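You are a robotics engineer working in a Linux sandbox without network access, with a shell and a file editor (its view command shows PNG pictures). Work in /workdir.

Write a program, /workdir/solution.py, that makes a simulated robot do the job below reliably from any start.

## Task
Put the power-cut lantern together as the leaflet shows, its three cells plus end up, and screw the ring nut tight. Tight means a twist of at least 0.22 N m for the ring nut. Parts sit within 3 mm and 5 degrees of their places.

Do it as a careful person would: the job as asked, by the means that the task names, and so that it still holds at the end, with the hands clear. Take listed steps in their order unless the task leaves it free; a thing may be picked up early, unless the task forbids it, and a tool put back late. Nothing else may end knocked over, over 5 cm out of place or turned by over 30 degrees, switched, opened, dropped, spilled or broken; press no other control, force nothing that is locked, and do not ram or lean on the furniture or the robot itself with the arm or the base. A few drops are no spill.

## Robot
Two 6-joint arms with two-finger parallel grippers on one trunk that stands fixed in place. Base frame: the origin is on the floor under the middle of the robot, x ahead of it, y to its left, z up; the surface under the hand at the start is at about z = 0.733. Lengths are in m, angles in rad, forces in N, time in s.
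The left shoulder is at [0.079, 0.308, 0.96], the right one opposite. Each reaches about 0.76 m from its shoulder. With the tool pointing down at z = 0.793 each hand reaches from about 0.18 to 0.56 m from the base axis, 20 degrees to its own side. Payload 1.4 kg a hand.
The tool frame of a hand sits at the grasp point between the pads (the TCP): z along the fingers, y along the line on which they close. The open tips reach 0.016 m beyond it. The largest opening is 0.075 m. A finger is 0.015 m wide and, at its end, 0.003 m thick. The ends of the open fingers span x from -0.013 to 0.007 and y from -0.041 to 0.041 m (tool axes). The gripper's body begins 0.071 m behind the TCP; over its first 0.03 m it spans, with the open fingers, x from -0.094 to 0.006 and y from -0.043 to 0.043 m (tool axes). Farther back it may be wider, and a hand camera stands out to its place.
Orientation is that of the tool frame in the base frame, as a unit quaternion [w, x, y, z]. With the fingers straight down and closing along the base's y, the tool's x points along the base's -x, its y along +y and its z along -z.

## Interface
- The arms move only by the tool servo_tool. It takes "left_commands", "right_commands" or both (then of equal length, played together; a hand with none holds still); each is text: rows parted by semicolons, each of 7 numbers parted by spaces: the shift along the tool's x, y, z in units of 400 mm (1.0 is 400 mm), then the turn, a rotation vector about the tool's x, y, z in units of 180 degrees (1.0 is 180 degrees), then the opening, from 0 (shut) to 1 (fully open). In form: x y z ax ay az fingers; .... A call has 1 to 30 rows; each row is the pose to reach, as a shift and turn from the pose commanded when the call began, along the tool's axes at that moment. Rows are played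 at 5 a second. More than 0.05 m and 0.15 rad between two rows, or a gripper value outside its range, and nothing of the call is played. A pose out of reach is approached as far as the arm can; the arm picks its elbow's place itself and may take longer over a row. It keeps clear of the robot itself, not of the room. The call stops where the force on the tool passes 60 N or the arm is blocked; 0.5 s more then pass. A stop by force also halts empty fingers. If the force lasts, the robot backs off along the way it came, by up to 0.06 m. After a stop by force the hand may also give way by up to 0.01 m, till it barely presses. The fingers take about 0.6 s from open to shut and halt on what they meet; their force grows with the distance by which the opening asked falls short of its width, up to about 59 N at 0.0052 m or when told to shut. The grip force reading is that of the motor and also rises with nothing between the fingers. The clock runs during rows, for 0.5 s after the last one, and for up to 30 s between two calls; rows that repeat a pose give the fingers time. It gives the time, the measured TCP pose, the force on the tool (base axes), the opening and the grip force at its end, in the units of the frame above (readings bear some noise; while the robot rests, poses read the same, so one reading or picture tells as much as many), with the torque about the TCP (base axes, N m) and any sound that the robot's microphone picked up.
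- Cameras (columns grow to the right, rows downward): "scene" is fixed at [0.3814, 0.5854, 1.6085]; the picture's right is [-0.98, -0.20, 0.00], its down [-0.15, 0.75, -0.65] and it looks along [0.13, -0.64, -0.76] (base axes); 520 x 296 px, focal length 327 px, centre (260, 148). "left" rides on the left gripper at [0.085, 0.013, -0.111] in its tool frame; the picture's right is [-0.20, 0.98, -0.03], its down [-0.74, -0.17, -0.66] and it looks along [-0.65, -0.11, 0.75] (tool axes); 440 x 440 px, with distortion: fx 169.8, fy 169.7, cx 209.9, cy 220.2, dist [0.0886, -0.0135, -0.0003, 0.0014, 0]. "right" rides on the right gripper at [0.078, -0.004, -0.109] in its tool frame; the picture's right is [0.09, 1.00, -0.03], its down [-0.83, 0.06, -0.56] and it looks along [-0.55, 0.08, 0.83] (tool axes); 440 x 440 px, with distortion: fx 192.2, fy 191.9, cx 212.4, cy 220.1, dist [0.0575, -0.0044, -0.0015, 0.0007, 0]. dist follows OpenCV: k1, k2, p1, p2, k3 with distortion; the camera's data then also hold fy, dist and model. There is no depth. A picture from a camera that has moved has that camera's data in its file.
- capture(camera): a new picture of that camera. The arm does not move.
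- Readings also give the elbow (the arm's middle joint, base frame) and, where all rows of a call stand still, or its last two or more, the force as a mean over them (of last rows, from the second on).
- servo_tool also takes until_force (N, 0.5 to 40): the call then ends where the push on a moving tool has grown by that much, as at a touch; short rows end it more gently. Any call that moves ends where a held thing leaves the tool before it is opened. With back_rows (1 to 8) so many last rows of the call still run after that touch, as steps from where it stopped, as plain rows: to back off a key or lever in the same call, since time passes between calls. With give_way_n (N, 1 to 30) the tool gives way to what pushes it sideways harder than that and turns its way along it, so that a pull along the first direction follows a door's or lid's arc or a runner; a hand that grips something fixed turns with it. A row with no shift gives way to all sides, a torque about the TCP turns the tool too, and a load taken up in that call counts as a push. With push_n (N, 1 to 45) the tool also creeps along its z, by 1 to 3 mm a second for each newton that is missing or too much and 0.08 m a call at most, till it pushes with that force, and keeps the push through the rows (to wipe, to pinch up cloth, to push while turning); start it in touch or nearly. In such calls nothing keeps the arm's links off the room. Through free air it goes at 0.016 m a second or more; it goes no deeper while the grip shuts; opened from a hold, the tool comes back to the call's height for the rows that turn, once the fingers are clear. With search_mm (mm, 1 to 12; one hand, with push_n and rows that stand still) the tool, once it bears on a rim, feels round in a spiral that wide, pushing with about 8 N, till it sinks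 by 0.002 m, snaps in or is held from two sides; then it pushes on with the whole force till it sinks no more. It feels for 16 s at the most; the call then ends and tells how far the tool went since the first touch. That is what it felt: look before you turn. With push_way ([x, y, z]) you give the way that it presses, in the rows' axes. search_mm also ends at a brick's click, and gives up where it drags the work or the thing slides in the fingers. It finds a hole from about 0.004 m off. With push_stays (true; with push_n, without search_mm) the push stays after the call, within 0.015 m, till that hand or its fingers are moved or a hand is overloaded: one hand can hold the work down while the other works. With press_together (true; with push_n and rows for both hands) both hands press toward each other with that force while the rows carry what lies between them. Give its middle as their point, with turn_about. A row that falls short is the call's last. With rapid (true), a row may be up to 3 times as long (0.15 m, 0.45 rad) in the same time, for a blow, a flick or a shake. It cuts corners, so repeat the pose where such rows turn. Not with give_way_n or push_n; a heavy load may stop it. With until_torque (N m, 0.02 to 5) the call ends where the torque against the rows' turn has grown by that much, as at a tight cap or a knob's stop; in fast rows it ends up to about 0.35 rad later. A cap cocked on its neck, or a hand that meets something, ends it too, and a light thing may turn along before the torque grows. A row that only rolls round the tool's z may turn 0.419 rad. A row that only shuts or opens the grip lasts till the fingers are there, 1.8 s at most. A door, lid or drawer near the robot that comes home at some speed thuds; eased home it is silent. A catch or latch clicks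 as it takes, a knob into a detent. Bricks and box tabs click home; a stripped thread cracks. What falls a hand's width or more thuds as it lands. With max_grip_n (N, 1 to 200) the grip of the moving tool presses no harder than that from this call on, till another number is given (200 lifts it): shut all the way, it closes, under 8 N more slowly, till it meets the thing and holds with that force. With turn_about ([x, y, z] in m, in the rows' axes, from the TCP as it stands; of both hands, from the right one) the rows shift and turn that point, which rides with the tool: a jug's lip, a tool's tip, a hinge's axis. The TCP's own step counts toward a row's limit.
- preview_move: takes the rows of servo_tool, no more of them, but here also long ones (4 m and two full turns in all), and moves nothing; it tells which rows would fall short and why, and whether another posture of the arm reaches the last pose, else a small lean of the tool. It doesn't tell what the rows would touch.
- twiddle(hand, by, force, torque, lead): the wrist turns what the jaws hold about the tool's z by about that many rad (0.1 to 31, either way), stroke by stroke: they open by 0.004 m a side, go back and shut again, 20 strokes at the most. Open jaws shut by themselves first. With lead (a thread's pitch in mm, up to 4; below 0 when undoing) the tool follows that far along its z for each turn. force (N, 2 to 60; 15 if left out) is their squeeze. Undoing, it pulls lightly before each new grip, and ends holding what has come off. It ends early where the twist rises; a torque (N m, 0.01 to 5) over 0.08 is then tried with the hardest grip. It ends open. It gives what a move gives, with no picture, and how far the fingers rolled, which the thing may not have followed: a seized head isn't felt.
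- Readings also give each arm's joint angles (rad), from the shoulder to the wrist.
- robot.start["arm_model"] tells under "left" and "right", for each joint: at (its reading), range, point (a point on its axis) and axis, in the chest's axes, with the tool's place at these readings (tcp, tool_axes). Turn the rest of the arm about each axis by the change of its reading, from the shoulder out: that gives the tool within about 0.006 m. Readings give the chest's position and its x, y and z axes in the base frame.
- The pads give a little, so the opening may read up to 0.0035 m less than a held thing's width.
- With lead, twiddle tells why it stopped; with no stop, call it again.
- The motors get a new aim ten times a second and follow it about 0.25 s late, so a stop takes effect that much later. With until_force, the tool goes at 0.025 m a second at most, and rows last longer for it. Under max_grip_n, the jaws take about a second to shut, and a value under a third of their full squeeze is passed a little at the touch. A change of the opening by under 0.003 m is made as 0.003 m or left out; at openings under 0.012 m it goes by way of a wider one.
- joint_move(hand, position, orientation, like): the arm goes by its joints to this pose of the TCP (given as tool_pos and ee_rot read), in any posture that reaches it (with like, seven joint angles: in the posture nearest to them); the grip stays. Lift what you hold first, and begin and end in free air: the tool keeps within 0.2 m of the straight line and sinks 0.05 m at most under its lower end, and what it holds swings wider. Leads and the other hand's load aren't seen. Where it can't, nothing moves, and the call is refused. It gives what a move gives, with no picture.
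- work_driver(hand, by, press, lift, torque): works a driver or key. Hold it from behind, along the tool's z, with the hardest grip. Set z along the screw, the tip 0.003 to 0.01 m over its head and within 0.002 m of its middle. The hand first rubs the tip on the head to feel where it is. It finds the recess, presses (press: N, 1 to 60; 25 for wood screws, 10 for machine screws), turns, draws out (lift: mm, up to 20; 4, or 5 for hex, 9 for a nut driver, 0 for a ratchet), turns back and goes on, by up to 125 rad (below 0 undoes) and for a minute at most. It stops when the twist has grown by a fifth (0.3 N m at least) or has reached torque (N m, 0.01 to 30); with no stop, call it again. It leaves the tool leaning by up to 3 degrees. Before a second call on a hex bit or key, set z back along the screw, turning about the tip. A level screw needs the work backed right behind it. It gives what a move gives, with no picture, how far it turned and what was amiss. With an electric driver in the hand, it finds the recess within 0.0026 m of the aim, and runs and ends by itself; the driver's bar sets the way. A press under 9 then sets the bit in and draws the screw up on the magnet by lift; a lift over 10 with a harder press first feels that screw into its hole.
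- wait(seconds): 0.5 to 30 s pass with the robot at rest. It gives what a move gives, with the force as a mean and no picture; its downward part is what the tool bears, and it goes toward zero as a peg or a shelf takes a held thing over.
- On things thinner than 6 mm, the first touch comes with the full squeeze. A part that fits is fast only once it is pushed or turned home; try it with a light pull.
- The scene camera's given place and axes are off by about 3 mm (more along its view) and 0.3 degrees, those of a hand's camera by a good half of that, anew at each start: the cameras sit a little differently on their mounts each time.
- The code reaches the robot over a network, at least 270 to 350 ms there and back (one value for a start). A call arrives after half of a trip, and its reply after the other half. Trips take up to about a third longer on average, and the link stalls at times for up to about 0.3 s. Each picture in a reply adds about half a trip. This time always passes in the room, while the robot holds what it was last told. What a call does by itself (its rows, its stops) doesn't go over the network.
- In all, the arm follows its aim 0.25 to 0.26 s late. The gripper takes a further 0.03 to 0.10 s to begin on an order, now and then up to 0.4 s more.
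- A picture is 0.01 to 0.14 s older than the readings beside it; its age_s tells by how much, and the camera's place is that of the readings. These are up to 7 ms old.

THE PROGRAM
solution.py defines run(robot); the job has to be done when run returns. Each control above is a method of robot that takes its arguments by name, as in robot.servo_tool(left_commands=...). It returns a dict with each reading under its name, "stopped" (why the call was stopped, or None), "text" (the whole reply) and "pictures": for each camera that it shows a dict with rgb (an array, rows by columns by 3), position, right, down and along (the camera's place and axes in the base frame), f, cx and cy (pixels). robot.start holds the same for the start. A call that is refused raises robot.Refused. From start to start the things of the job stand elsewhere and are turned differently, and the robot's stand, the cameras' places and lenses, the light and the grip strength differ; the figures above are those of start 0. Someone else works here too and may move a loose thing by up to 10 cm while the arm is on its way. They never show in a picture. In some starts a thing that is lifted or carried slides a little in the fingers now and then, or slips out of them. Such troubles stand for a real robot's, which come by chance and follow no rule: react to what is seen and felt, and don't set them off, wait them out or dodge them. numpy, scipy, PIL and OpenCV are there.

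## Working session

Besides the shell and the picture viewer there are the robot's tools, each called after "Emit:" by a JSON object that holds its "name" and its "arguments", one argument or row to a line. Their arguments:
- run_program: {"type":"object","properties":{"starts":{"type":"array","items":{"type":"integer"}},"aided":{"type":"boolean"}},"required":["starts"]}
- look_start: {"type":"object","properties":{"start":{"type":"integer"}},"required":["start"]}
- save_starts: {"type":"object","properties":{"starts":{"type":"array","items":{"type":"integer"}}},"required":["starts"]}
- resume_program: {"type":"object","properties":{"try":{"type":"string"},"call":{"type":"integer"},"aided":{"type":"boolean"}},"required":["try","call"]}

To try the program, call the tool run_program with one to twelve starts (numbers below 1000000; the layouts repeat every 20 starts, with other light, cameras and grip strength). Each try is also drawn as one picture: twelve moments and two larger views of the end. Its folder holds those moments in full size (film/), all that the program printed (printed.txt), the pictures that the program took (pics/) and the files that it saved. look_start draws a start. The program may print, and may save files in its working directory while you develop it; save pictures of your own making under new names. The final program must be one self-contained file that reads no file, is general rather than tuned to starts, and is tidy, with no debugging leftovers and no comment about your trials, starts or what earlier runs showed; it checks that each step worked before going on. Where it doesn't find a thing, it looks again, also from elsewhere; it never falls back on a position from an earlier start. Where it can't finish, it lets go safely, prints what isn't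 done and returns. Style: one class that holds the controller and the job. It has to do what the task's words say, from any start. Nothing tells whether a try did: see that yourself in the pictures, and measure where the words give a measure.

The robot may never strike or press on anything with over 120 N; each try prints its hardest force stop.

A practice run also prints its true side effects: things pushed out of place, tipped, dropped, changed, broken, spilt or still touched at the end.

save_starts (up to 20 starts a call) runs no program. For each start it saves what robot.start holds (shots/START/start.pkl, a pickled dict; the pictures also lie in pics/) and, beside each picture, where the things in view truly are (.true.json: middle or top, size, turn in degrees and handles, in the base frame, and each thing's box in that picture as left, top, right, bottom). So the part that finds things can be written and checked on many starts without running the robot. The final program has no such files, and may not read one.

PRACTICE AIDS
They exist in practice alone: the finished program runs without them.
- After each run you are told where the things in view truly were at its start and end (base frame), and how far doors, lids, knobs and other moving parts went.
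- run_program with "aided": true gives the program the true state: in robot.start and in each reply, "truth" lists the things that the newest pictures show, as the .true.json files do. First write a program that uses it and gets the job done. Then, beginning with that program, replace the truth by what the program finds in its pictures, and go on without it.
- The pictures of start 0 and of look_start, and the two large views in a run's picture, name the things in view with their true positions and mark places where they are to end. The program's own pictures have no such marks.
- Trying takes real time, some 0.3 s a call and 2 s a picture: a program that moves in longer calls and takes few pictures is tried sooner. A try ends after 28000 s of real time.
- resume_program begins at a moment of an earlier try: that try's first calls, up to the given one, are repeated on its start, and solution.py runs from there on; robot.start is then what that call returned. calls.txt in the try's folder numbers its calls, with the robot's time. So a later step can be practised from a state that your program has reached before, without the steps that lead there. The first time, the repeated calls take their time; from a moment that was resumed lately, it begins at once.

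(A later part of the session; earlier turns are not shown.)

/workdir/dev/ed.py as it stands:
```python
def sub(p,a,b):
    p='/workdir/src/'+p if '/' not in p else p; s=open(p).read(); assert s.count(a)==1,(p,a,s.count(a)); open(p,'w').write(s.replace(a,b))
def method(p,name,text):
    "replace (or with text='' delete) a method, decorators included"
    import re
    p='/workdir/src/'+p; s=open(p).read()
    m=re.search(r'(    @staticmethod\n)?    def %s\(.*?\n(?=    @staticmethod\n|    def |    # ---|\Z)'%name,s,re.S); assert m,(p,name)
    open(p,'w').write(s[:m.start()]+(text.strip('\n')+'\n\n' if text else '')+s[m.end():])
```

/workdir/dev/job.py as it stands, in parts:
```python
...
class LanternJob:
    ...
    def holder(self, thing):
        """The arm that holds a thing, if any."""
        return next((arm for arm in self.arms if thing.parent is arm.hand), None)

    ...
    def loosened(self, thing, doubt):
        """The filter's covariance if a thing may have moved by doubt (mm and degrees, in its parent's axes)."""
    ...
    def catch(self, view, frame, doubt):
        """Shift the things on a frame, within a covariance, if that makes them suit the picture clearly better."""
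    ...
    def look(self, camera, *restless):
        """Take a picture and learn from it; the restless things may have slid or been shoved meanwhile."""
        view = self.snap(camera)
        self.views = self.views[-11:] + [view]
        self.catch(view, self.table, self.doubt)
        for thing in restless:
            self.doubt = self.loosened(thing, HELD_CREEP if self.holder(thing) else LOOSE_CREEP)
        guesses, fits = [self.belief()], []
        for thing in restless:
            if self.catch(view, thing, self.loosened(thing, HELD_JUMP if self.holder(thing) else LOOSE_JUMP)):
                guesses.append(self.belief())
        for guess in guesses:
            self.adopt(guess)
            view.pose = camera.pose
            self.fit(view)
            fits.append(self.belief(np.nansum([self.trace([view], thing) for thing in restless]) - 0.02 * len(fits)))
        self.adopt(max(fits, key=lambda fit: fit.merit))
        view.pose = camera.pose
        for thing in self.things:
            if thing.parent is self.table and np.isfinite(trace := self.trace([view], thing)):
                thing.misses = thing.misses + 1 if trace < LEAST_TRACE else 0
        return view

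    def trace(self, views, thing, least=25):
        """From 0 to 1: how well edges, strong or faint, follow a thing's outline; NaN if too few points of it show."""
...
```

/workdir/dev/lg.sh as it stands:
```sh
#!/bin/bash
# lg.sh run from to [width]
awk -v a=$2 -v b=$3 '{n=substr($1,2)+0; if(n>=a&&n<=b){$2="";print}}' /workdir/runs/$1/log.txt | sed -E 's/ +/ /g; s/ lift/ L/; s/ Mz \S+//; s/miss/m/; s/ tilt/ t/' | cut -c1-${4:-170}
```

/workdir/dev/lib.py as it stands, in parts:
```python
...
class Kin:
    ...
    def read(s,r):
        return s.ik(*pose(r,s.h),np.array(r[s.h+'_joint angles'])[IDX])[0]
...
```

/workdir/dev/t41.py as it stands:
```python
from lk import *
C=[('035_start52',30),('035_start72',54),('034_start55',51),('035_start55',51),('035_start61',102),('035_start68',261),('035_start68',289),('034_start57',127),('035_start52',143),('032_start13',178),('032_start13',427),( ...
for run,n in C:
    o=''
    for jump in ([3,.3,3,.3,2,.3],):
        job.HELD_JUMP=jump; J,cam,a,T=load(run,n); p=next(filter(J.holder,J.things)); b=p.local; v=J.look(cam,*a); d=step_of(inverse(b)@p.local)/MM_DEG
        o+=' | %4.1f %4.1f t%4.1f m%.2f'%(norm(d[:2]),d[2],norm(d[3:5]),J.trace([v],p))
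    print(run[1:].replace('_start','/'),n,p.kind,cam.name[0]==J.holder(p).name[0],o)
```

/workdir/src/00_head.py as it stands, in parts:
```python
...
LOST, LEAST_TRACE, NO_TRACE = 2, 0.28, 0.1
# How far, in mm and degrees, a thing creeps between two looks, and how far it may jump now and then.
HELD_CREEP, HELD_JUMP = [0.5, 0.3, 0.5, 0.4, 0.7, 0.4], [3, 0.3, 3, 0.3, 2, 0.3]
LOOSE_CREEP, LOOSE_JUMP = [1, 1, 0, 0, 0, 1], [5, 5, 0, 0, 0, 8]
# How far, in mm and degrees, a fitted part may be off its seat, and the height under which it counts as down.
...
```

Emit:
{"name": "run_program", "arguments": {
  "starts": [75,76,77,78,79,80,81,82,85,86,87,71],
  "aided": true
}}

```text
start 75: the program ran to its end; ended at 944 s after 343 calls; force stops 0; side effects: none; picture: runs/036_start75/film.png
truly, at the start (base frame, m): lantern base middle [0.63, -0.027, 0.814], turned -89.0 degrees; dry cell middle [0.445, -0.318, 0.752], turned -5.0 degrees; dry cell middle [0.471, 0.098, 0.752], turned -92.0 degrees; dry cell middle [0.517, -0.44, 0.752], turned -34.0 degrees; battery housing middle [0.401, -0.068, 0.761], turned -163.0 degrees; light tower middle [0.39, 0.22, 0.747], turned -50.0 degrees; lantern globe middle [0.409, -0.176, 0.756], turned -158.0 degrees; lantern hood middle [0.589, -0.25, 0.736], turned 153.0 degrees; ring nut middle [0.609, -0.377, 0.736], turned -139.0 degrees
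truly, at the end (base frame, m): lantern base middle [0.355, 0.074, 0.814], turned -8.0 degrees; battery housing middle [0.355, 0.074, 0.777], turned -167.0 degrees; light tower middle [0.355, 0.073, 0.841], turned -78.0 degrees; lantern globe middle [0.355, 0.074, 0.838], turned -131.0 degrees; lantern hood middle [0.355, 0.074, 0.88], turned -161.0 degrees; ring nut middle [0.355, 0.074, 0.912], turned -92.0 degrees
The lantern is put together and its nut is tight.
real 1543 s, cpu 94 s

start 76: the program ran to its end; ended at 1087 s after 412 calls; force stops 0; side effects: none; picture: runs/036_start76/film.png
truly, at the start (base frame, m): lantern base middle [0.475, 0.074, 0.818], turned 22.0 degrees; dry cell middle [0.544, -0.075, 0.757], turned 17.0 degrees; dry cell middle [0.63, 0.261, 0.757], turned 116.0 degrees; dry cell middle [0.398, 0.447, 0.757], turned 31.0 degrees; battery housing middle [0.529, 0.36, 0.765], turned -73.0 degrees; light tower middle [0.459, 0.262, 0.751], turned -120.0 degrees; lantern globe middle [0.521, -0.141, 0.76], turned -24.0 degrees; lantern hood middle [0.662, 0.003, 0.74], turned 54.0 degrees; ring nut middle [0.476, -0.047, 0.74], turned 11.0 degrees
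truly, at the end (base frame, m): lantern base middle [0.474, 0.071, 0.818], turned 76.0 degrees; battery housing middle [0.474, 0.071, 0.781], turned -126.0 degrees; light tower middle [0.473, 0.071, 0.845], turned -145.0 degrees; lantern globe middle [0.474, 0.071, 0.842], turned -3.0 degrees; lantern hood middle [0.473, 0.071, 0.884], turned 59.0 degrees; ring nut middle [0.474, 0.071, 0.917], turned 97.0 degrees
A step went wrong: the cell isn't where it was.
The lantern is put together and its nut is tight.
real 1675 s, cpu 141 s

start 77: the program ran to its end; ended at 1013 s after 366 calls; force stops 0; side effects: none; picture: runs/036_start77/film.png
truly, at the start (base frame, m): lantern base middle [0.546, -0.157, 0.831], turned -26.0 degrees; dry cell middle [0.55, -0.057, 0.77], turned -158.0 degrees; dry cell middle [0.413, 0.225, 0.77], turned 58.0 degrees; dry cell middle [0.693, 0.023, 0.77], turned 127.0 degrees; battery housing middle [0.596, 0.063, 0.778], turned 86.0 degrees; light tower middle [0.487, 0.276, 0.764], turned 176.0 degrees; lantern globe middle [0.482, 0.127, 0.773], turned 13.0 degrees; lantern hood middle [0.439, 0.023, 0.753], turned -71.0 degrees; ring nut middle [0.457, -0.084, 0.753], turned 69.0 degrees
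truly, at the end (base frame, m): lantern base middle [0.475, -0.204, 0.831], turned -32.0 degrees; battery housing middle [0.476, -0.203, 0.794], turned 25.0 degrees; light tower middle [0.476, -0.204, 0.858], turned 102.0 degrees; lantern globe middle [0.476, -0.203, 0.855], turned -7.0 degrees; lantern hood middle [0.476, -0.204, 0.897], turned -114.0 degrees; ring nut middle [0.475, -0.204, 0.93], turned 93.0 degrees
The lantern is put together and its nut is tight.
real 1635 s, cpu 99 s

start 78: the program ran to its end; ended at 1158 s after 457 calls; force stops 0; side effects: none; picture: runs/036_start78/film.png
truly, at the start (base frame, m): lantern base middle [0.686, -0.015, 0.822], turned 73.0 degrees; dry cell middle [0.488, -0.359, 0.761], turned 87.0 degrees; dry cell middle [0.476, -0.035, 0.761], turned 131.0 degrees; dry cell middle [0.553, 0.17, 0.761], turned -159.0 degrees; battery housing middle [0.724, 0.151, 0.769], turned -158.0 degrees; light tower middle [0.506, -0.197, 0.755], turned 47.0 degrees; lantern globe middle [0.525, -0.29, 0.764], turned 103.0 degrees; lantern hood middle [0.643, -0.284, 0.744], turned 53.0 degrees; ring nut middle [0.413, -0.171, 0.744], turned 139.0 degrees
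truly, at the end (base frame, m): lantern base middle [0.507, 0.079, 0.822], turned 71.0 degrees; battery housing middle [0.507, 0.08, 0.785], turned -176.0 degrees; light tower middle [0.506, 0.08, 0.849], turned 63.0 degrees; lantern globe middle [0.506, 0.08, 0.846], turned 141.0 degrees; lantern hood middle [0.507, 0.08, 0.888], turned 82.0 degrees; ring nut middle [0.507, 0.079, 0.921], turned -170.0 degrees
A step went wrong: the hood sticks.
The lantern is put together and its nut is tight.
real 1822 s, cpu 99 s

start 79: the program ran to its end; ended at 1250 s after 436 calls; force stops 0; side effects: none; picture: runs/036_start79/film.png
truly, at the start (base frame, m): lantern base middle [0.674, 0.109, 0.818], turned 149.0 degrees; dry cell middle [0.542, 0.269, 0.757], turned -39.0 degrees; dry cell middle [0.591, 0.239, 0.757], turned -15.0 degrees; dry cell middle [0.48, 0.214, 0.757], turned 37.0 degrees; battery housing middle [0.513, 0.356, 0.765], turned -4.0 degrees; light tower middle [0.628, 0.417, 0.751], turned -83.0 degrees; lantern globe middle [0.503, 0.026, 0.76], turned -158.0 degrees; lantern hood middle [0.764, -0.124, 0.74], turned -158.0 degrees; ring nut middle [0.38, 0.336, 0.74], turned 123.0 degrees
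truly, at the end (base frame, m): lantern base middle [0.463, 0.146, 0.818], turned 69.0 degrees; battery housing middle [0.463, 0.146, 0.781], turned -79.0 degrees; light tower middle [0.463, 0.146, 0.845], turned -131.0 degrees; lantern globe middle [0.463, 0.146, 0.842], turned -156.0 degrees; lantern hood middle [0.463, 0.146, 0.884], turned -139.0 degrees; ring nut middle [0.463, 0.146, 0.917], turned 123.0 degrees
A step went wrong: the cell isn't where it was.
A step went wrong: stopped in row 8 (left hand): the held thing left the tool; the commanded pose is now the measured one.
The lantern is put together and its nut is tight.
real 1786 s, cpu 180 s

start 80: the program ran to its end; ended at 972 s after 360 calls; force stops 0; side effects: none; picture: runs/036_start80/film.png
truly, at the start (base frame, m): lantern base middle [0.545, -0.124, 0.825], turned 152.0 degrees; dry cell middle [0.451, -0.133, 0.764], turned 83.0 degrees; dry cell middle [0.476, -0.409, 0.764], turned 24.0 degrees; dry cell middle [0.499, 0.269, 0.764], turned 141.0 degrees; battery housing middle [0.612, 0.074, 0.772], turned -55.0 degrees; light tower middle [0.389, 0.17, 0.758], turned 128.0 degrees; lantern globe middle [0.396, -0.155, 0.767], turned -84.0 degrees; lantern hood middle [0.587, -0.309, 0.747], turned -175.0 degrees; ring nut middle [0.419, 0.072, 0.747], turned -102.0 degrees
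truly, at the end (base frame, m): lantern base middle [0.48, -0.237, 0.825], turned 173.0 degrees; battery housing middle [0.481, -0.238, 0.788], turned -101.0 degrees; light tower middle [0.48, -0.238, 0.852], turned 51.0 degrees; lantern globe middle [0.481, -0.238, 0.849], turned -70.0 degrees; lantern hood middle [0.48, -0.238, 0.891], turned 168.0 degrees; ring nut middle [0.48, -0.237, 0.924], turned 108.0 degrees
The lantern is put together and its nut is tight.
real 1491 s, cpu 93 s

start 81: the program ran to its end; ended at 1129 s after 401 calls; force stops 0; side effects: none; picture: runs/036_start81/film.png
truly, at the start (base frame, m): lantern base middle [0.718, 0.124, 0.828], turned -55.0 degrees; dry cell middle [0.487, 0.083, 0.766], turned -30.0 degrees; dry cell middle [0.44, 0.31, 0.766], turned 4.0 degrees; dry cell middle [0.396, 0.474, 0.766], turned 84.0 degrees; battery housing middle [0.526, 0.467, 0.775], turned -80.0 degrees; light tower middle [0.551, 0.029, 0.761], turned 170.0 degrees; lantern globe middle [0.495, -0.079, 0.77], turned -13.0 degrees; lantern hood middle [0.743, -0.143, 0.75], turned -5.0 degrees; ring nut middle [0.478, 0.011, 0.75], turned -21.0 degrees
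truly, at the end (base frame, m): lantern base middle [0.468, 0.178, 0.828], turned -58.0 degrees; battery housing middle [0.469, 0.178, 0.791], turned -123.0 degrees; light tower middle [0.468, 0.178, 0.855], turned 161.0 degrees; lantern globe middle [0.469, 0.178, 0.852], turned 8.0 degrees; lantern hood middle [0.468, 0.178, 0.894], turned 23.0 degrees; ring nut middle [0.468, 0.178, 0.927], turned 75.0 degrees
The lantern is put together and its nut is tight.
real 1679 s, cpu 153 s

start 82: the program ran to its end; ended at 956 s after 354 calls; force stops 0; side effects: none; picture: runs/036_start82/film.png
truly, at the start (base frame, m): lantern base middle [0.543, -0.037, 0.822], turned 20.0 degrees; dry cell middle [0.447, 0.119, 0.76], turned -84.0 degrees; dry cell middle [0.292, -0.274, 0.76], turned -2.0 degrees; dry cell middle [0.459, -0.387, 0.76], turned -174.0 degrees; battery housing middle [0.587, 0.159, 0.769], turned 169.0 degrees; light tower middle [0.46, 0.271, 0.755], turned 115.0 degrees; lantern globe middle [0.372, 0.113, 0.764], turned 37.0 degrees; lantern hood middle [0.529, -0.192, 0.744], turned -55.0 degrees; ring nut middle [0.343, -0.07, 0.744], turned -148.0 degrees
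truly, at the end (base frame, m): lantern base middle [0.457, -0.087, 0.822], turned 57.0 degrees; battery housing middle [0.457, -0.087, 0.785], turned 120.0 degrees; light tower middle [0.457, -0.087, 0.849], turned 67.0 degrees; lantern globe middle [0.457, -0.087, 0.846], turned -9.0 degrees; lantern hood middle [0.457, -0.087, 0.888], turned -89.0 degrees; ring nut middle [0.457, -0.087, 0.921], turned 81.0 degrees
The lantern is put together and its nut is tight.
real 1496 s, cpu 98 s

start 85: the program ran to its end; ended at 940 s after 352 calls; force stops 0; side effects: none; picture: runs/036_start85/film.png
truly, at the start (base frame, m): lantern base middle [0.327, -0.376, 0.813], turned -27.0 degrees; dry cell middle [0.459, -0.129, 0.752], turned 69.0 degrees; dry cell middle [0.43, -0.447, 0.752], turned -105.0 degrees; dry cell middle [0.49, 0.211, 0.752], turned 70.0 degrees; battery housing middle [0.539, 0.068, 0.76], turned 3.0 degrees; light tower middle [0.384, 0.072, 0.746], turned 167.0 degrees; lantern globe middle [0.417, -0.249, 0.755], turned 6.0 degrees; lantern hood middle [0.519, -0.22, 0.735], turned -177.0 degrees; ring nut middle [0.469, -0.373, 0.735], turned -176.0 degrees
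truly, at the end (base frame, m): lantern base middle [0.363, -0.107, 0.813], turned 53.0 degrees; battery housing middle [0.363, -0.107, 0.776], turned -34.0 degrees; light tower middle [0.363, -0.106, 0.84], turned 160.0 degrees; lantern globe middle [0.363, -0.106, 0.837], turned 30.0 degrees; lantern hood middle [0.363, -0.107, 0.879], turned -162.0 degrees; ring nut middle [0.363, -0.107, 0.912], turned -117.0 degrees
The lantern is put together and its nut is tight.
real 1520 s, cpu 98 s

start 86: the program ran to its end; ended at 960 s after 346 calls; force stops 0; side effects: none; picture: runs/036_start86/film.png
truly, at the start (base frame, m): lantern base middle [0.478, -0.182, 0.82], turned -27.0 degrees; dry cell middle [0.507, -0.013, 0.758], turned -37.0 degrees; dry cell middle [0.472, 0.193, 0.758], turned 164.0 degrees; dry cell middle [0.39, -0.362, 0.758], turned -17.0 degrees; battery housing middle [0.656, -0.02, 0.767], turned 86.0 degrees; light tower middle [0.359, -0.456, 0.753], turned -11.0 degrees; lantern globe middle [0.613, 0.162, 0.762], turned -91.0 degrees; lantern hood middle [0.494, -0.409, 0.742], turned 78.0 degrees; ring nut middle [0.445, -0.077, 0.742], turned 19.0 degrees
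truly, at the end (base frame, m): lantern base middle [0.483, -0.186, 0.82], turned -34.0 degrees; battery housing middle [0.482, -0.186, 0.783], turned 93.0 degrees; light tower middle [0.483, -0.186, 0.847], turned 83.0 degrees; lantern globe middle [0.482, -0.187, 0.844], turned -132.0 degrees; lantern hood middle [0.483, -0.186, 0.885], turned 105.0 degrees; ring nut middle [0.483, -0.186, 0.918], turned -142.0 degrees
The lantern is put together and its nut is tight.
real 1529 s, cpu 81 s

start 87: the program ran to its end; ended at 999 s after 377 calls; force stops 0; side effects: none; picture: runs/036_start87/film.png
truly, at the start (base frame, m): lantern base middle [0.518, 0.05, 0.822], turned 50.0 degrees; dry cell middle [0.429, -0.118, 0.761], turned 168.0 degrees; dry cell middle [0.355, 0.259, 0.761], turned -62.0 degrees; dry cell middle [0.492, -0.128, 0.761], turned 96.0 degrees; battery housing middle [0.545, 0.335, 0.769], turned -171.0 degrees; light tower middle [0.572, 0.189, 0.755], turned 142.0 degrees; lantern globe middle [0.555, -0.205, 0.764], turned 72.0 degrees; lantern hood middle [0.676, -0.147, 0.744], turned -11.0 degrees; ring nut middle [0.681, 0.073, 0.744], turned -7.0 degrees
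truly, at the end (base frame, m): lantern base middle [0.45, 0.037, 0.822], turned 65.0 degrees; battery housing middle [0.45, 0.037, 0.785], turned 153.0 degrees; light tower middle [0.449, 0.037, 0.849], turned 116.0 degrees; lantern globe middle [0.45, 0.036, 0.846], turned 108.0 degrees; lantern hood middle [0.45, 0.037, 0.888], turned 13.0 degrees; ring nut middle [0.45, 0.037, 0.921], turned 99.0 degrees
The lantern is put together and its nut is tight.
real 1488 s, cpu 95 s

start 71: the program ran to its end; ended at 1096 s after 391 calls; force stops 0; side effects: none; picture: runs/036_start71/film.png
truly, at the start (base frame, m): lantern base middle [0.605, -0.058, 0.826], turned 105.0 degrees; dry cell middle [0.579, -0.196, 0.764], turned -95.0 degrees; dry cell middle [0.483, -0.045, 0.764], turned -162.0 degrees; dry cell middle [0.482, 0.076, 0.764], turned 31.0 degrees; battery housing middle [0.537, 0.246, 0.773], turned -99.0 degrees; light tower middle [0.551, 0.073, 0.759], turned -148.0 degrees; lantern globe middle [0.419, -0.071, 0.768], turned -133.0 degrees; lantern hood middle [0.754, -0.159, 0.748], turned 18.0 degrees; ring nut middle [0.46, -0.225, 0.748], turned 50.0 degrees
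truly, at the end (base frame, m): lantern base middle [0.403, 0.193, 0.826], turned 100.0 degrees; battery housing middle [0.403, 0.193, 0.789], turned -135.0 degrees; light tower middle [0.403, 0.193, 0.853], turned 172.0 degrees; lantern globe middle [0.403, 0.193, 0.85], turned -101.0 degrees; lantern hood middle [0.403, 0.193, 0.892], turned 50.0 degrees; ring nut middle [0.403, 0.193, 0.924], turned -151.0 degrees
The lantern is put together and its nut is tight.
real 1645 s, cpu 141 s
```

```bash
cd /workdir; cp dev/job.py solution.py; cp -r src old/src_036; cd dev; python3 t39.py 036
```

```text
036_start81 cell 45 err 3.1 tries 3  #99 -0 2 0/0 0 -0 m0.74 m0.85 tt[0, 0, 0] False
('cell', False) 27 median 0.8 p90 1.5 max 1.9
('cell', True) 9 median 0.9 p90 1.6 max 3.1
('globe', False) 11 median 0.7 p90 1.2 max 1.3
('globe', True) 1 median 1.6 p90 1.6 max 1.6
('hood', False) 10 median 0.8 p90 1.2 max 1.4
('hood', True) 2 median 0.6 p90 0.9 max 0.9
('housing', False) 10 median 1.3 p90 2.0 max 2.0
('housing', True) 2 median 0.5 p90 0.5 max 0.5
('nut', False) 11 median 0.8 p90 1.3 max 2.5
('nut', True) 1 median 0.6 p90 0.6 max 0.6
('tower', False) 8 median 0.7 p90 1.0 max 1.0
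('tower', True) 4 median 0.8 p90 1.2 max 1.3
cell 36 [(1.8, '036_start85'), (2.2, '036_start86'), (2.5, '036_start77'), (2.5, '036_start81')]
housing 12 [(1.0, '036_start71'), (1.0, '036_start80'), (1.1, '036_start78'), (1.2, '036_start79')]
tower 12 [(0.8, '036_start80'), (0.9, '036_start87'), (1.3, '036_start71'), (1.3, '036_start85')]
globe 12 [(1.7, '036_start82'), (2.0, '036_start81'), (2.1, '036_start85'), (2.4, '036_start77')]
hood 12 [(1.0, '036_start82'), (1.3, '036_start87'), (1.5, '036_start76'), (1.8, '036_start86')]
nut 12 [(1.1, '036_start82'), (1.3, '036_start81'), (1.5, '036_start71'), (2.3, '036_start79')]
```

```bash
cd /workdir/dev; n=$(grep -m1 MISHAP ../runs/036_start78/log.txt | sed -E 's/#([0-9]+).*/\1/'); ./lg.sh 036_start78 $((n-12)) $((n+30)) 135 | grep -v 'look.*fix.*ba\*'; grep -h 'PICK hood' ../runs/036_start78/log.txt; for s in 71 75 76 77 78 79 80 81 82 85 86 87; do echo -n "$s: "; grep 'circle wind' ../runs/036_start$s/log.txt | sed -E 's/.*Mz (\S+).*/\1/' | awk '{a[NR]=$1} END{printf "n%d first %s %s %s ... ", NR,a[2],a[4],a[10]; for(i=NR-11;i<=NR;i++) printf "%s ",a[i]; print ""}'; done
```

```text
#258 r slide settle m -2.5 -1.3 -6.1 L 0.57 w 34.8 Fz 1 rel -2.6 -1.4 38.4 t 0.2 0.4
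#259 r slide settle m -0.1 1.2 -2.2 L 0.57 w 34.8 Fz -2 rel -0.1 1.2 42.3 t -0.1 0.1
#260 r slide settle m 0.6 0.7 7.6 L 0.57 w 34.8 Fz -1 rel 0.9 1.0 52.1 t -0.7 -0.7
#261 r slide settle m -0.1 -0.4 1.6 L 0.57 w 34.8 Fz -2 rel -0.2 -0.3 46.1 t -0.0 -0.2
#262 r feel thread m 6.4 4.2 10.6 L 0.57 w 34.2 Fz 8 rel 6.9 4.9 36.2 t -1.4 -1.5
#263 r slide lower m -0.1 2.2 3.8 L 0.57 w 34.2 Fz -3 rel -0.0 2.5 51.9 t -0.4 -0.5
#265 look right fix 0.5 0.0 1.3 rel -0.7 2.7 40.1 t -1.6 -1.6 true -3 1 35 [ hd*13 ba62 ]
#266 r slide settle m 0.8 -1.0 0.8 L 0.57 w 34.2 Fz -2 rel 1.0 -0.8 45.4 t -0.3 -0.4
#267 r feel thread m 2.8 3.8 -1.5 L 0.57 w 34.2 Fz 0 rel 3.3 4.3 24.1 t -0.9 -0.8
#268 r slide lower m 4.4 4.9 25.2 L 0.57 w 34.2 Fz 8 rel 5.7 6.0 19.2 t -2.0 -1.6
#270 r feel lower m 5.7 5.8 24.3 L 0.57 w 34.2 Fz 6 rel 7.4 7.4 13.5 t -2.7 -2.3
#270 MISHAP the hood sticks advance > insert > lower
#272 grip 34.2
#273 r hoist recover m 1.3 2.4 5.1 L 0.70 w 34.0 Fz 2
#274 look right fix 2.6 2.6 0.1 [ hd*36 ba60 ] CATCH table CATCH hood 3 0 6/-0 0 0 m0.07 m0.34
#274 STEP
#274 INSERT hood right
#275 l travel park m -0.3 -0.6 -0.2 L 0.00 w 58.8 Fz -3 rel 12.9 13.9 77.3 t -2.6 -1.8
#276 r travel approach m 1.1 2.0 -0.1 L 0.70 w 34.0 Fz 2 rel 1.1 2.2 64.9 t -0.3 -0.4
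#278 l travel watch m 0.2 0.6 -1.4 L 0.00 w 58.8 Fz 1 rel 1.1 1.2 65.6 t 0.7 0.5
#280 r slide lower m 2.3 1.5 -0.1 L 0.42 w 34.0 Fz 2 rel 2.3 1.5 48.0 t -0.1 -0.3
#282 look right fix 0.6 1.3 -0.2 rel 1.1 1.1 49.1 t 0.8 0.4 true 1 2 47 [ hd*39 ba63 ]
#283 r slide settle m -1.9 -1.9 -2.2 L 0.42 w 34.0 Fz 1 rel -2.1 -2.1 42.3 t 0.2 0.2
#284 r slide settle m -0.9 0.7 -0.3 L 0.42 w 34.0 Fz -2 rel -0.9 0.6 44.2 t 0.0 0.1
#285 r feel thread m 5.6 5.2 11.1 L 0.42 w 34.0 Fz 8 rel 6.3 5.9 36.6 t -1.6 -1.6
#286 r slide lower m 0.9 -0.1 1.5 L 0.42 w 34.0 Fz -2 rel 0.9 0.1 49.6 t -0.3 -0.4
#288 look right fix -0.7 0.3 -1.5 rel 0.6 -0.7 51.7 t 3.4 3.0 true 1 0 48 [ hd*74 ba63 ]
#289 r slide settle m 1.9 -0.0 -2.3 L 0.42 w 34.0 Fz -1 rel 1.7 -0.1 42.2 t -0.1 -0.0
#290 r slide settle m 1.5 -1.8 3.3 L 0.42 w 34.0 Fz -3 rel 1.7 -1.6 47.8 t -0.5 -0.3
#291 r slide settle m -0.3 1.4 2.4 L 0.42 w 34.0 Fz -1 rel -0.2 1.4 46.9 t -0.2 -0.1
#292 r slide settle m -0.3 -3.2 -3.3 L 0.42 w 34.0 Fz 2 rel -0.5 -3.5 41.2 t 0.5 0.5
#293 r feel thread m 0.2 0.8 0.4 L 0.42 w 34.0 Fz -0 rel 0.2 0.9 25.9 t -0.3 -0.3
#294 r slide lower m -0.7 0.0 5.1 L 0.42 w 34.0 Fz 3 rel -0.7 0.0 -0.9 t -0.1 0.0
#296 r slide release m -1.7 1.7 0.8 L 0.00 w 46.0 Fz -2 rel -0.0 -0.0 0.0 t -0.0 0.0
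#298 look right fix 0.1 0.7 -0.2 rel 0.2 0.4 -0.2 t -0.1 0.0 true 0 0 0 [ ba66 ]
#298 TRACE hood 0.8260457693629921
#298 SEATED hood rel 0.2 0.4 -0.2 t -0.1 0.0
#298 STEP
#298 PICK nut left angle 50 [ 0.4206 -0.1766 0.7438]
#299 r travel park m 0.7 -0.3 -1.1 L 0.00 w 46.0 Fz 2
#300 l travel approach m -2.3 0.2 -0.3 L 0.00 w 49.8 Fz -0
#239 t610 PICK hood right angle 45 [ 0.6422 -0.2818  0.7427]
71: n47 first 0.04 0.04 0.05 ... 0.05 0.08 0.06 0.05 0.06 0.09 0.05 0.04 0.11 0.42 0.61 0.11 
75: n47 first 0.07 0.08 0.07 ... 0.06 0.07 0.05 0.05 0.05 0.09 0.10 0.07 0.14 0.42 0.52 0.09 
76: n52 first 0.07 0.06 0.08 ... 0.11 0.10 0.09 0.10 0.05 0.06 0.12 0.24 0.35 0.44 0.55 0.13 
77: n49 first 0.07 0.03 0.11 ... 0.06 0.10 0.08 0.08 0.05 0.08 0.06 0.20 0.28 0.37 0.49 0.07 
78: n50 first 0.09 0.04 0.11 ... 0.06 0.09 0.11 0.14 0.06 0.09 0.09 0.11 0.12 0.05 0.58 0.31 
79: n48 first 0.08 0.06 0.06 ... 0.06 0.05 0.07 0.09 0.07 0.08 0.04 0.09 0.08 0.37 0.48 0.09 
80: n47 first 0.06 0.06 0.11 ... 0.06 0.10 0.09 0.06 0.07 0.08 -0.09 0.07 0.07 0.16 0.50 0.09 
81: n47 first 0.09 0.08 0.04 ... 0.06 0.09 0.07 0.06 0.02 0.05 0.06 0.06 0.13 0.42 0.56 0.06 
82: n53 first 0.07 0.08 0.07 ... 0.04 0.09 0.06 0.08 0.07 0.10 0.07 0.09 0.21 0.30 0.47 0.11 
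85: n47 first 0.04 0.06 0.05 ... 0.06 0.06 0.06 0.08 0.03 0.07 0.05 0.05 0.12 0.42 0.51 0.07 
86: n48 first 0.09 0.09 0.09 ... 0.07 0.05 0.05 0.07 0.08 -0.02 0.07 0.06 0.16 0.42 0.57 0.13 
87: n48 first 0.10 0.12 0.06 ... 0.08 0.04 0.06 0.08 0.12 0.06 0.05 0.10 0.06 0.17 0.50 0.12 
```

```bash
cd /workdir/dev; cat > t43.py <<'E'
import re,glob,sys
END={75:(-8,-92),76:(76,97),77:(-32,93),78:(71,-170),79:(69,123),80:(173,108),81:(-58,75),82:(57,81),85:(53,-117),86:(-34,-142),87:(65,99),71:(100,-151)}
for s,(b,n) in sorted(END.items()):
    L=open('/workdir/runs/036_start%d/log.txt'%s).read(); L=L[L.index('SCREW'):]
    Y=[(int(m[2])-int(m[1])) for m in re.finditer(r'base \S+ \S+ \S+ y(\S+) t\S+ .?nut \S+ \S+ \S+ y(\S+)',L)]+[n-b]
    D=[(a-c+10)%360-10 for a,c in zip(Y,Y[1:])]
    print(s,L.split('\n')[0][:34],D,sum(D),sum(D)-1440)
E
python3 t43.py
```

```text
71 SCREW left 0.0 95.0 -130.0 [0.4038 [0, 226, 226, 225, 226, 224, 226, 118] 1471 31
75 SCREW left 0.0 75.0 -150.0 [0.3568 [0, 228, 225, 226, 225, 224, 226, 116] 1470 30
76 SCREW left 10.0 45.0 -105.0 [0.470 [0, 148, 150, 150, 150, 150, 150, 150, 149, 150, 136] 1483 43
77 SCREW right 5.0 125.0 -95.0 [ 0.46 [0, 225, 217, 220, 223, 217, 220, 135] 1457 17
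78 SCREW left 30.0 35.0 -85.0 [0.5065 [0, 120, 121, 120, 120, 120, 120, 120, 120, 120, 121, 120, 120, 36] 1478 38
79 SCREW left 5.0 90.0 -130.0 [0.4668 [0, 217, 220, 219, 221, 221, 219, 151] 1468 28
80 SCREW right 5.0 115.0 -105.0 [ 0.4 [0, 223, 218, 220, 220, 221, 220, 143] 1465 25
81 SCREW left 5.0 95.0 -130.0 [0.4662 [0, 226, 224, 226, 225, 226, 225, 118] 1470 30
82 SCREW right 10.0 115.0 -60.0 [ 0.4 [0, 167, 175, 175, 175, 175, 175, 175, 175, 87] 1479 39
85 SCREW right 0.0 145.0 -80.0 [ 0.36 [0, 224, 225, 226, 225, 224, 225, 118] 1467 27
86 SCREW right 5.0 125.0 -95.0 [ 0.47 [0, 220, 220, 221, 220, 220, 221, 152] 1474 34
87 SCREW left 15.0 45.0 -110.0 [0.444 [0, 156, 155, 154, 155, 155, 155, 155, 154, 155, 74] 1468 28
```

```bash
cd /workdir/dev; cat > e.py <<'E'
from ed import *
sub('00_head.py','''# How far, in mm and degrees, a thing creeps between two looks, and how far it may jump now and then.
HELD_CREEP, HELD_JUMP = [0.5, 0.3, 0.5, 0.4, 0.7, 0.4], [3, 0.3, 3, 0.3, 2, 0.3]
''','''# How far, in mm and degrees, a thing creeps between two looks, and how far it may jump or be knocked now and then.
HELD_CREEP, HELD_JUMP, HELD_KNOCK = [0.5, 0.3, 0.5, 0.4, 0.7, 0.4], [3, 0.3, 3, 0.3, 2, 0.3], [4, 0.3, 4, 0.5, 8, 0.5]
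''')
sub('58_look.py','''            if self.catch(view, thing, self.loosened(thing, HELD_JUMP if self.holder(thing) else LOOSE_JUMP)):
''','''            jump = HELD_KNOCK if self.trace([view], thing) < 0.4 else HELD_JUMP
            if self.catch(view, thing, self.loosened(thing, jump if self.holder(thing) else LOOSE_JUMP)):
''')
E
python3 e.py; ./build.sh; awk 'length>120' job.py; sed -i "s/^C=\[/C=[('036_start78',264),('036_start78',265),('036_start78',274),('036_start78',277),('036_start78',282),('036_start81',99),/" t41.py; python3 t41.py; RAW=1 S=2 python3 lk.py 036_start78 265 274
```

```text
36/78 264 hood False  |  8.0  2.1 t18.3 m0.61
36/78 265 hood True  |  5.1 11.0 t18.6 m0.78
36/78 274 hood True  |  1.0 10.2 t 8.7 m0.73
36/78 277 hood True  |  3.3  3.4 t 7.3 m0.76
36/78 282 hood True  |  2.0  2.4 t 6.0 m0.75
36/81 99 cell True  |  3.8 -6.3 t 2.1 m0.87
35/52 30 cell True  |  0.7 -0.0 t 0.4 m0.72
35/72 54 cell True  |  0.1 -0.1 t 0.2 m0.58
34/55 51 cell True  |  0.4 -0.2 t 1.4 m0.84
35/55 51 cell True  |  0.4 -0.3 t 1.5 m0.85
35/61 102 cell True  |  0.4 -0.2 t 0.7 m0.82
35/68 261 globe True  |  0.8  2.3 t 0.7 m0.61
35/68 289 hood True  |  0.9  1.7 t 0.8 m0.79
34/57 127 housing True  |  0.9  1.1 t 0.6 m0.74
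35/52 143 tower True  |  0.2  0.6 t 0.3 m0.87
32/13 178 cell True  |  1.4 -0.1 t 1.2 m0.58
32/13 427 nut True  |  1.0 -0.8 t 0.1 m0.54
34/64 115 cell True  |  2.2 -4.9 t 0.5 m0.84
35/61 77 cell True  |  0.2 -3.7 t 0.3 m0.77
35/63 299 nut True  |  2.5  3.9 t 2.4 m0.73
35/73 332 nut True  |  0.3  2.1 t 2.2 m0.48
34/56 110 cell True  |  0.1 -2.6 t 1.9 m0.76
34/58 86 cell True  |  2.6  1.4 t 1.9 m0.87
```

View /tmp/a.png

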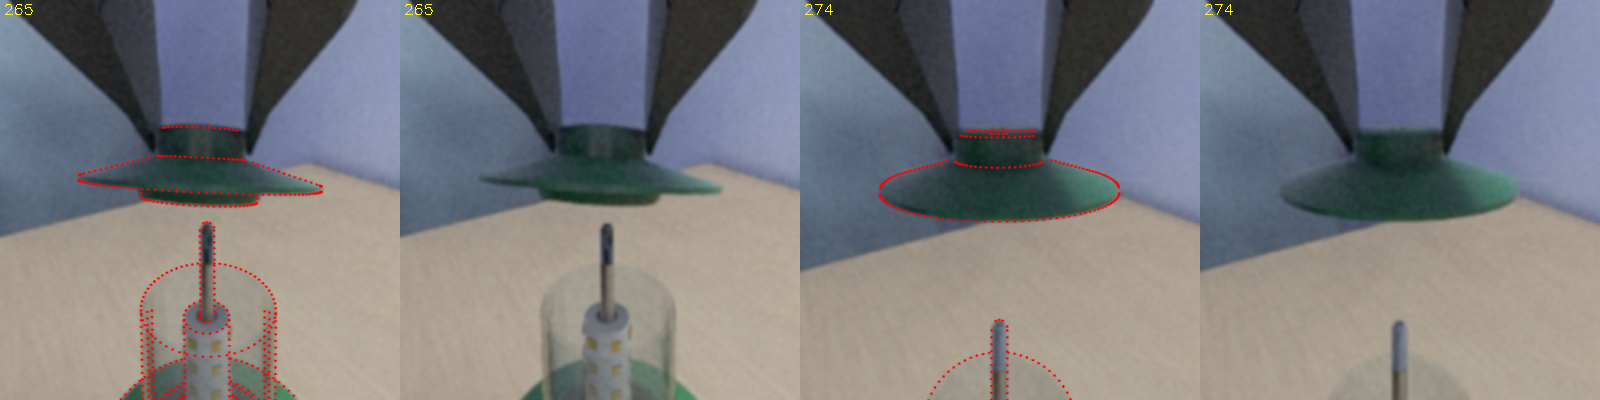

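```bash
cd /workdir && ls && cat dev/build.sh && diff dev/job.py solution.py; wc -l dev/job.py solution.py
```

```text
dev
old
pics
runs
shots
solution.py
src
start0
#!/bin/bash
cd /workdir; cat src/*.py > dev/job.py; python3 -m py_compile dev/job.py
124,125c124,125
< # How far, in mm and degrees, a thing creeps between two looks, and how far it may jump or be knocked now and then.
< HELD_CREEP, HELD_JUMP, HELD_KNOCK = [0.5, 0.3, 0.5, 0.4, 0.7, 0.4], [3, 0.3, 3, 0.3, 2, 0.3], [4, 0.3, 4, 0.5, 8, 0.5]
---
> # How far, in mm and degrees, a thing creeps between two looks, and how far it may jump now and then.
> HELD_CREEP, HELD_JUMP = [0.5, 0.3, 0.5, 0.4, 0.7, 0.4], [3, 0.3, 3, 0.3, 2, 0.3]
996,997c996
<             jump = HELD_KNOCK if self.trace([view], thing) < 0.4 else HELD_JUMP
<             if self.catch(view, thing, self.loosened(thing, jump if self.holder(thing) else LOOSE_JUMP)):
---
>             if self.catch(view, thing, self.loosened(thing, HELD_JUMP if self.holder(thing) else LOOSE_JUMP)):
  1831 dev/job.py
  1830 solution.py
  3661 total
```

```bash
cd /workdir && dev/build.sh && cp dev/job.py solution.py && cp -r src old/src_037 && python3 -m py_compile solution.py && grep -n "open(\|truth\|pickle\|imwrite" solution.py | head
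```

```text
(no output)
```

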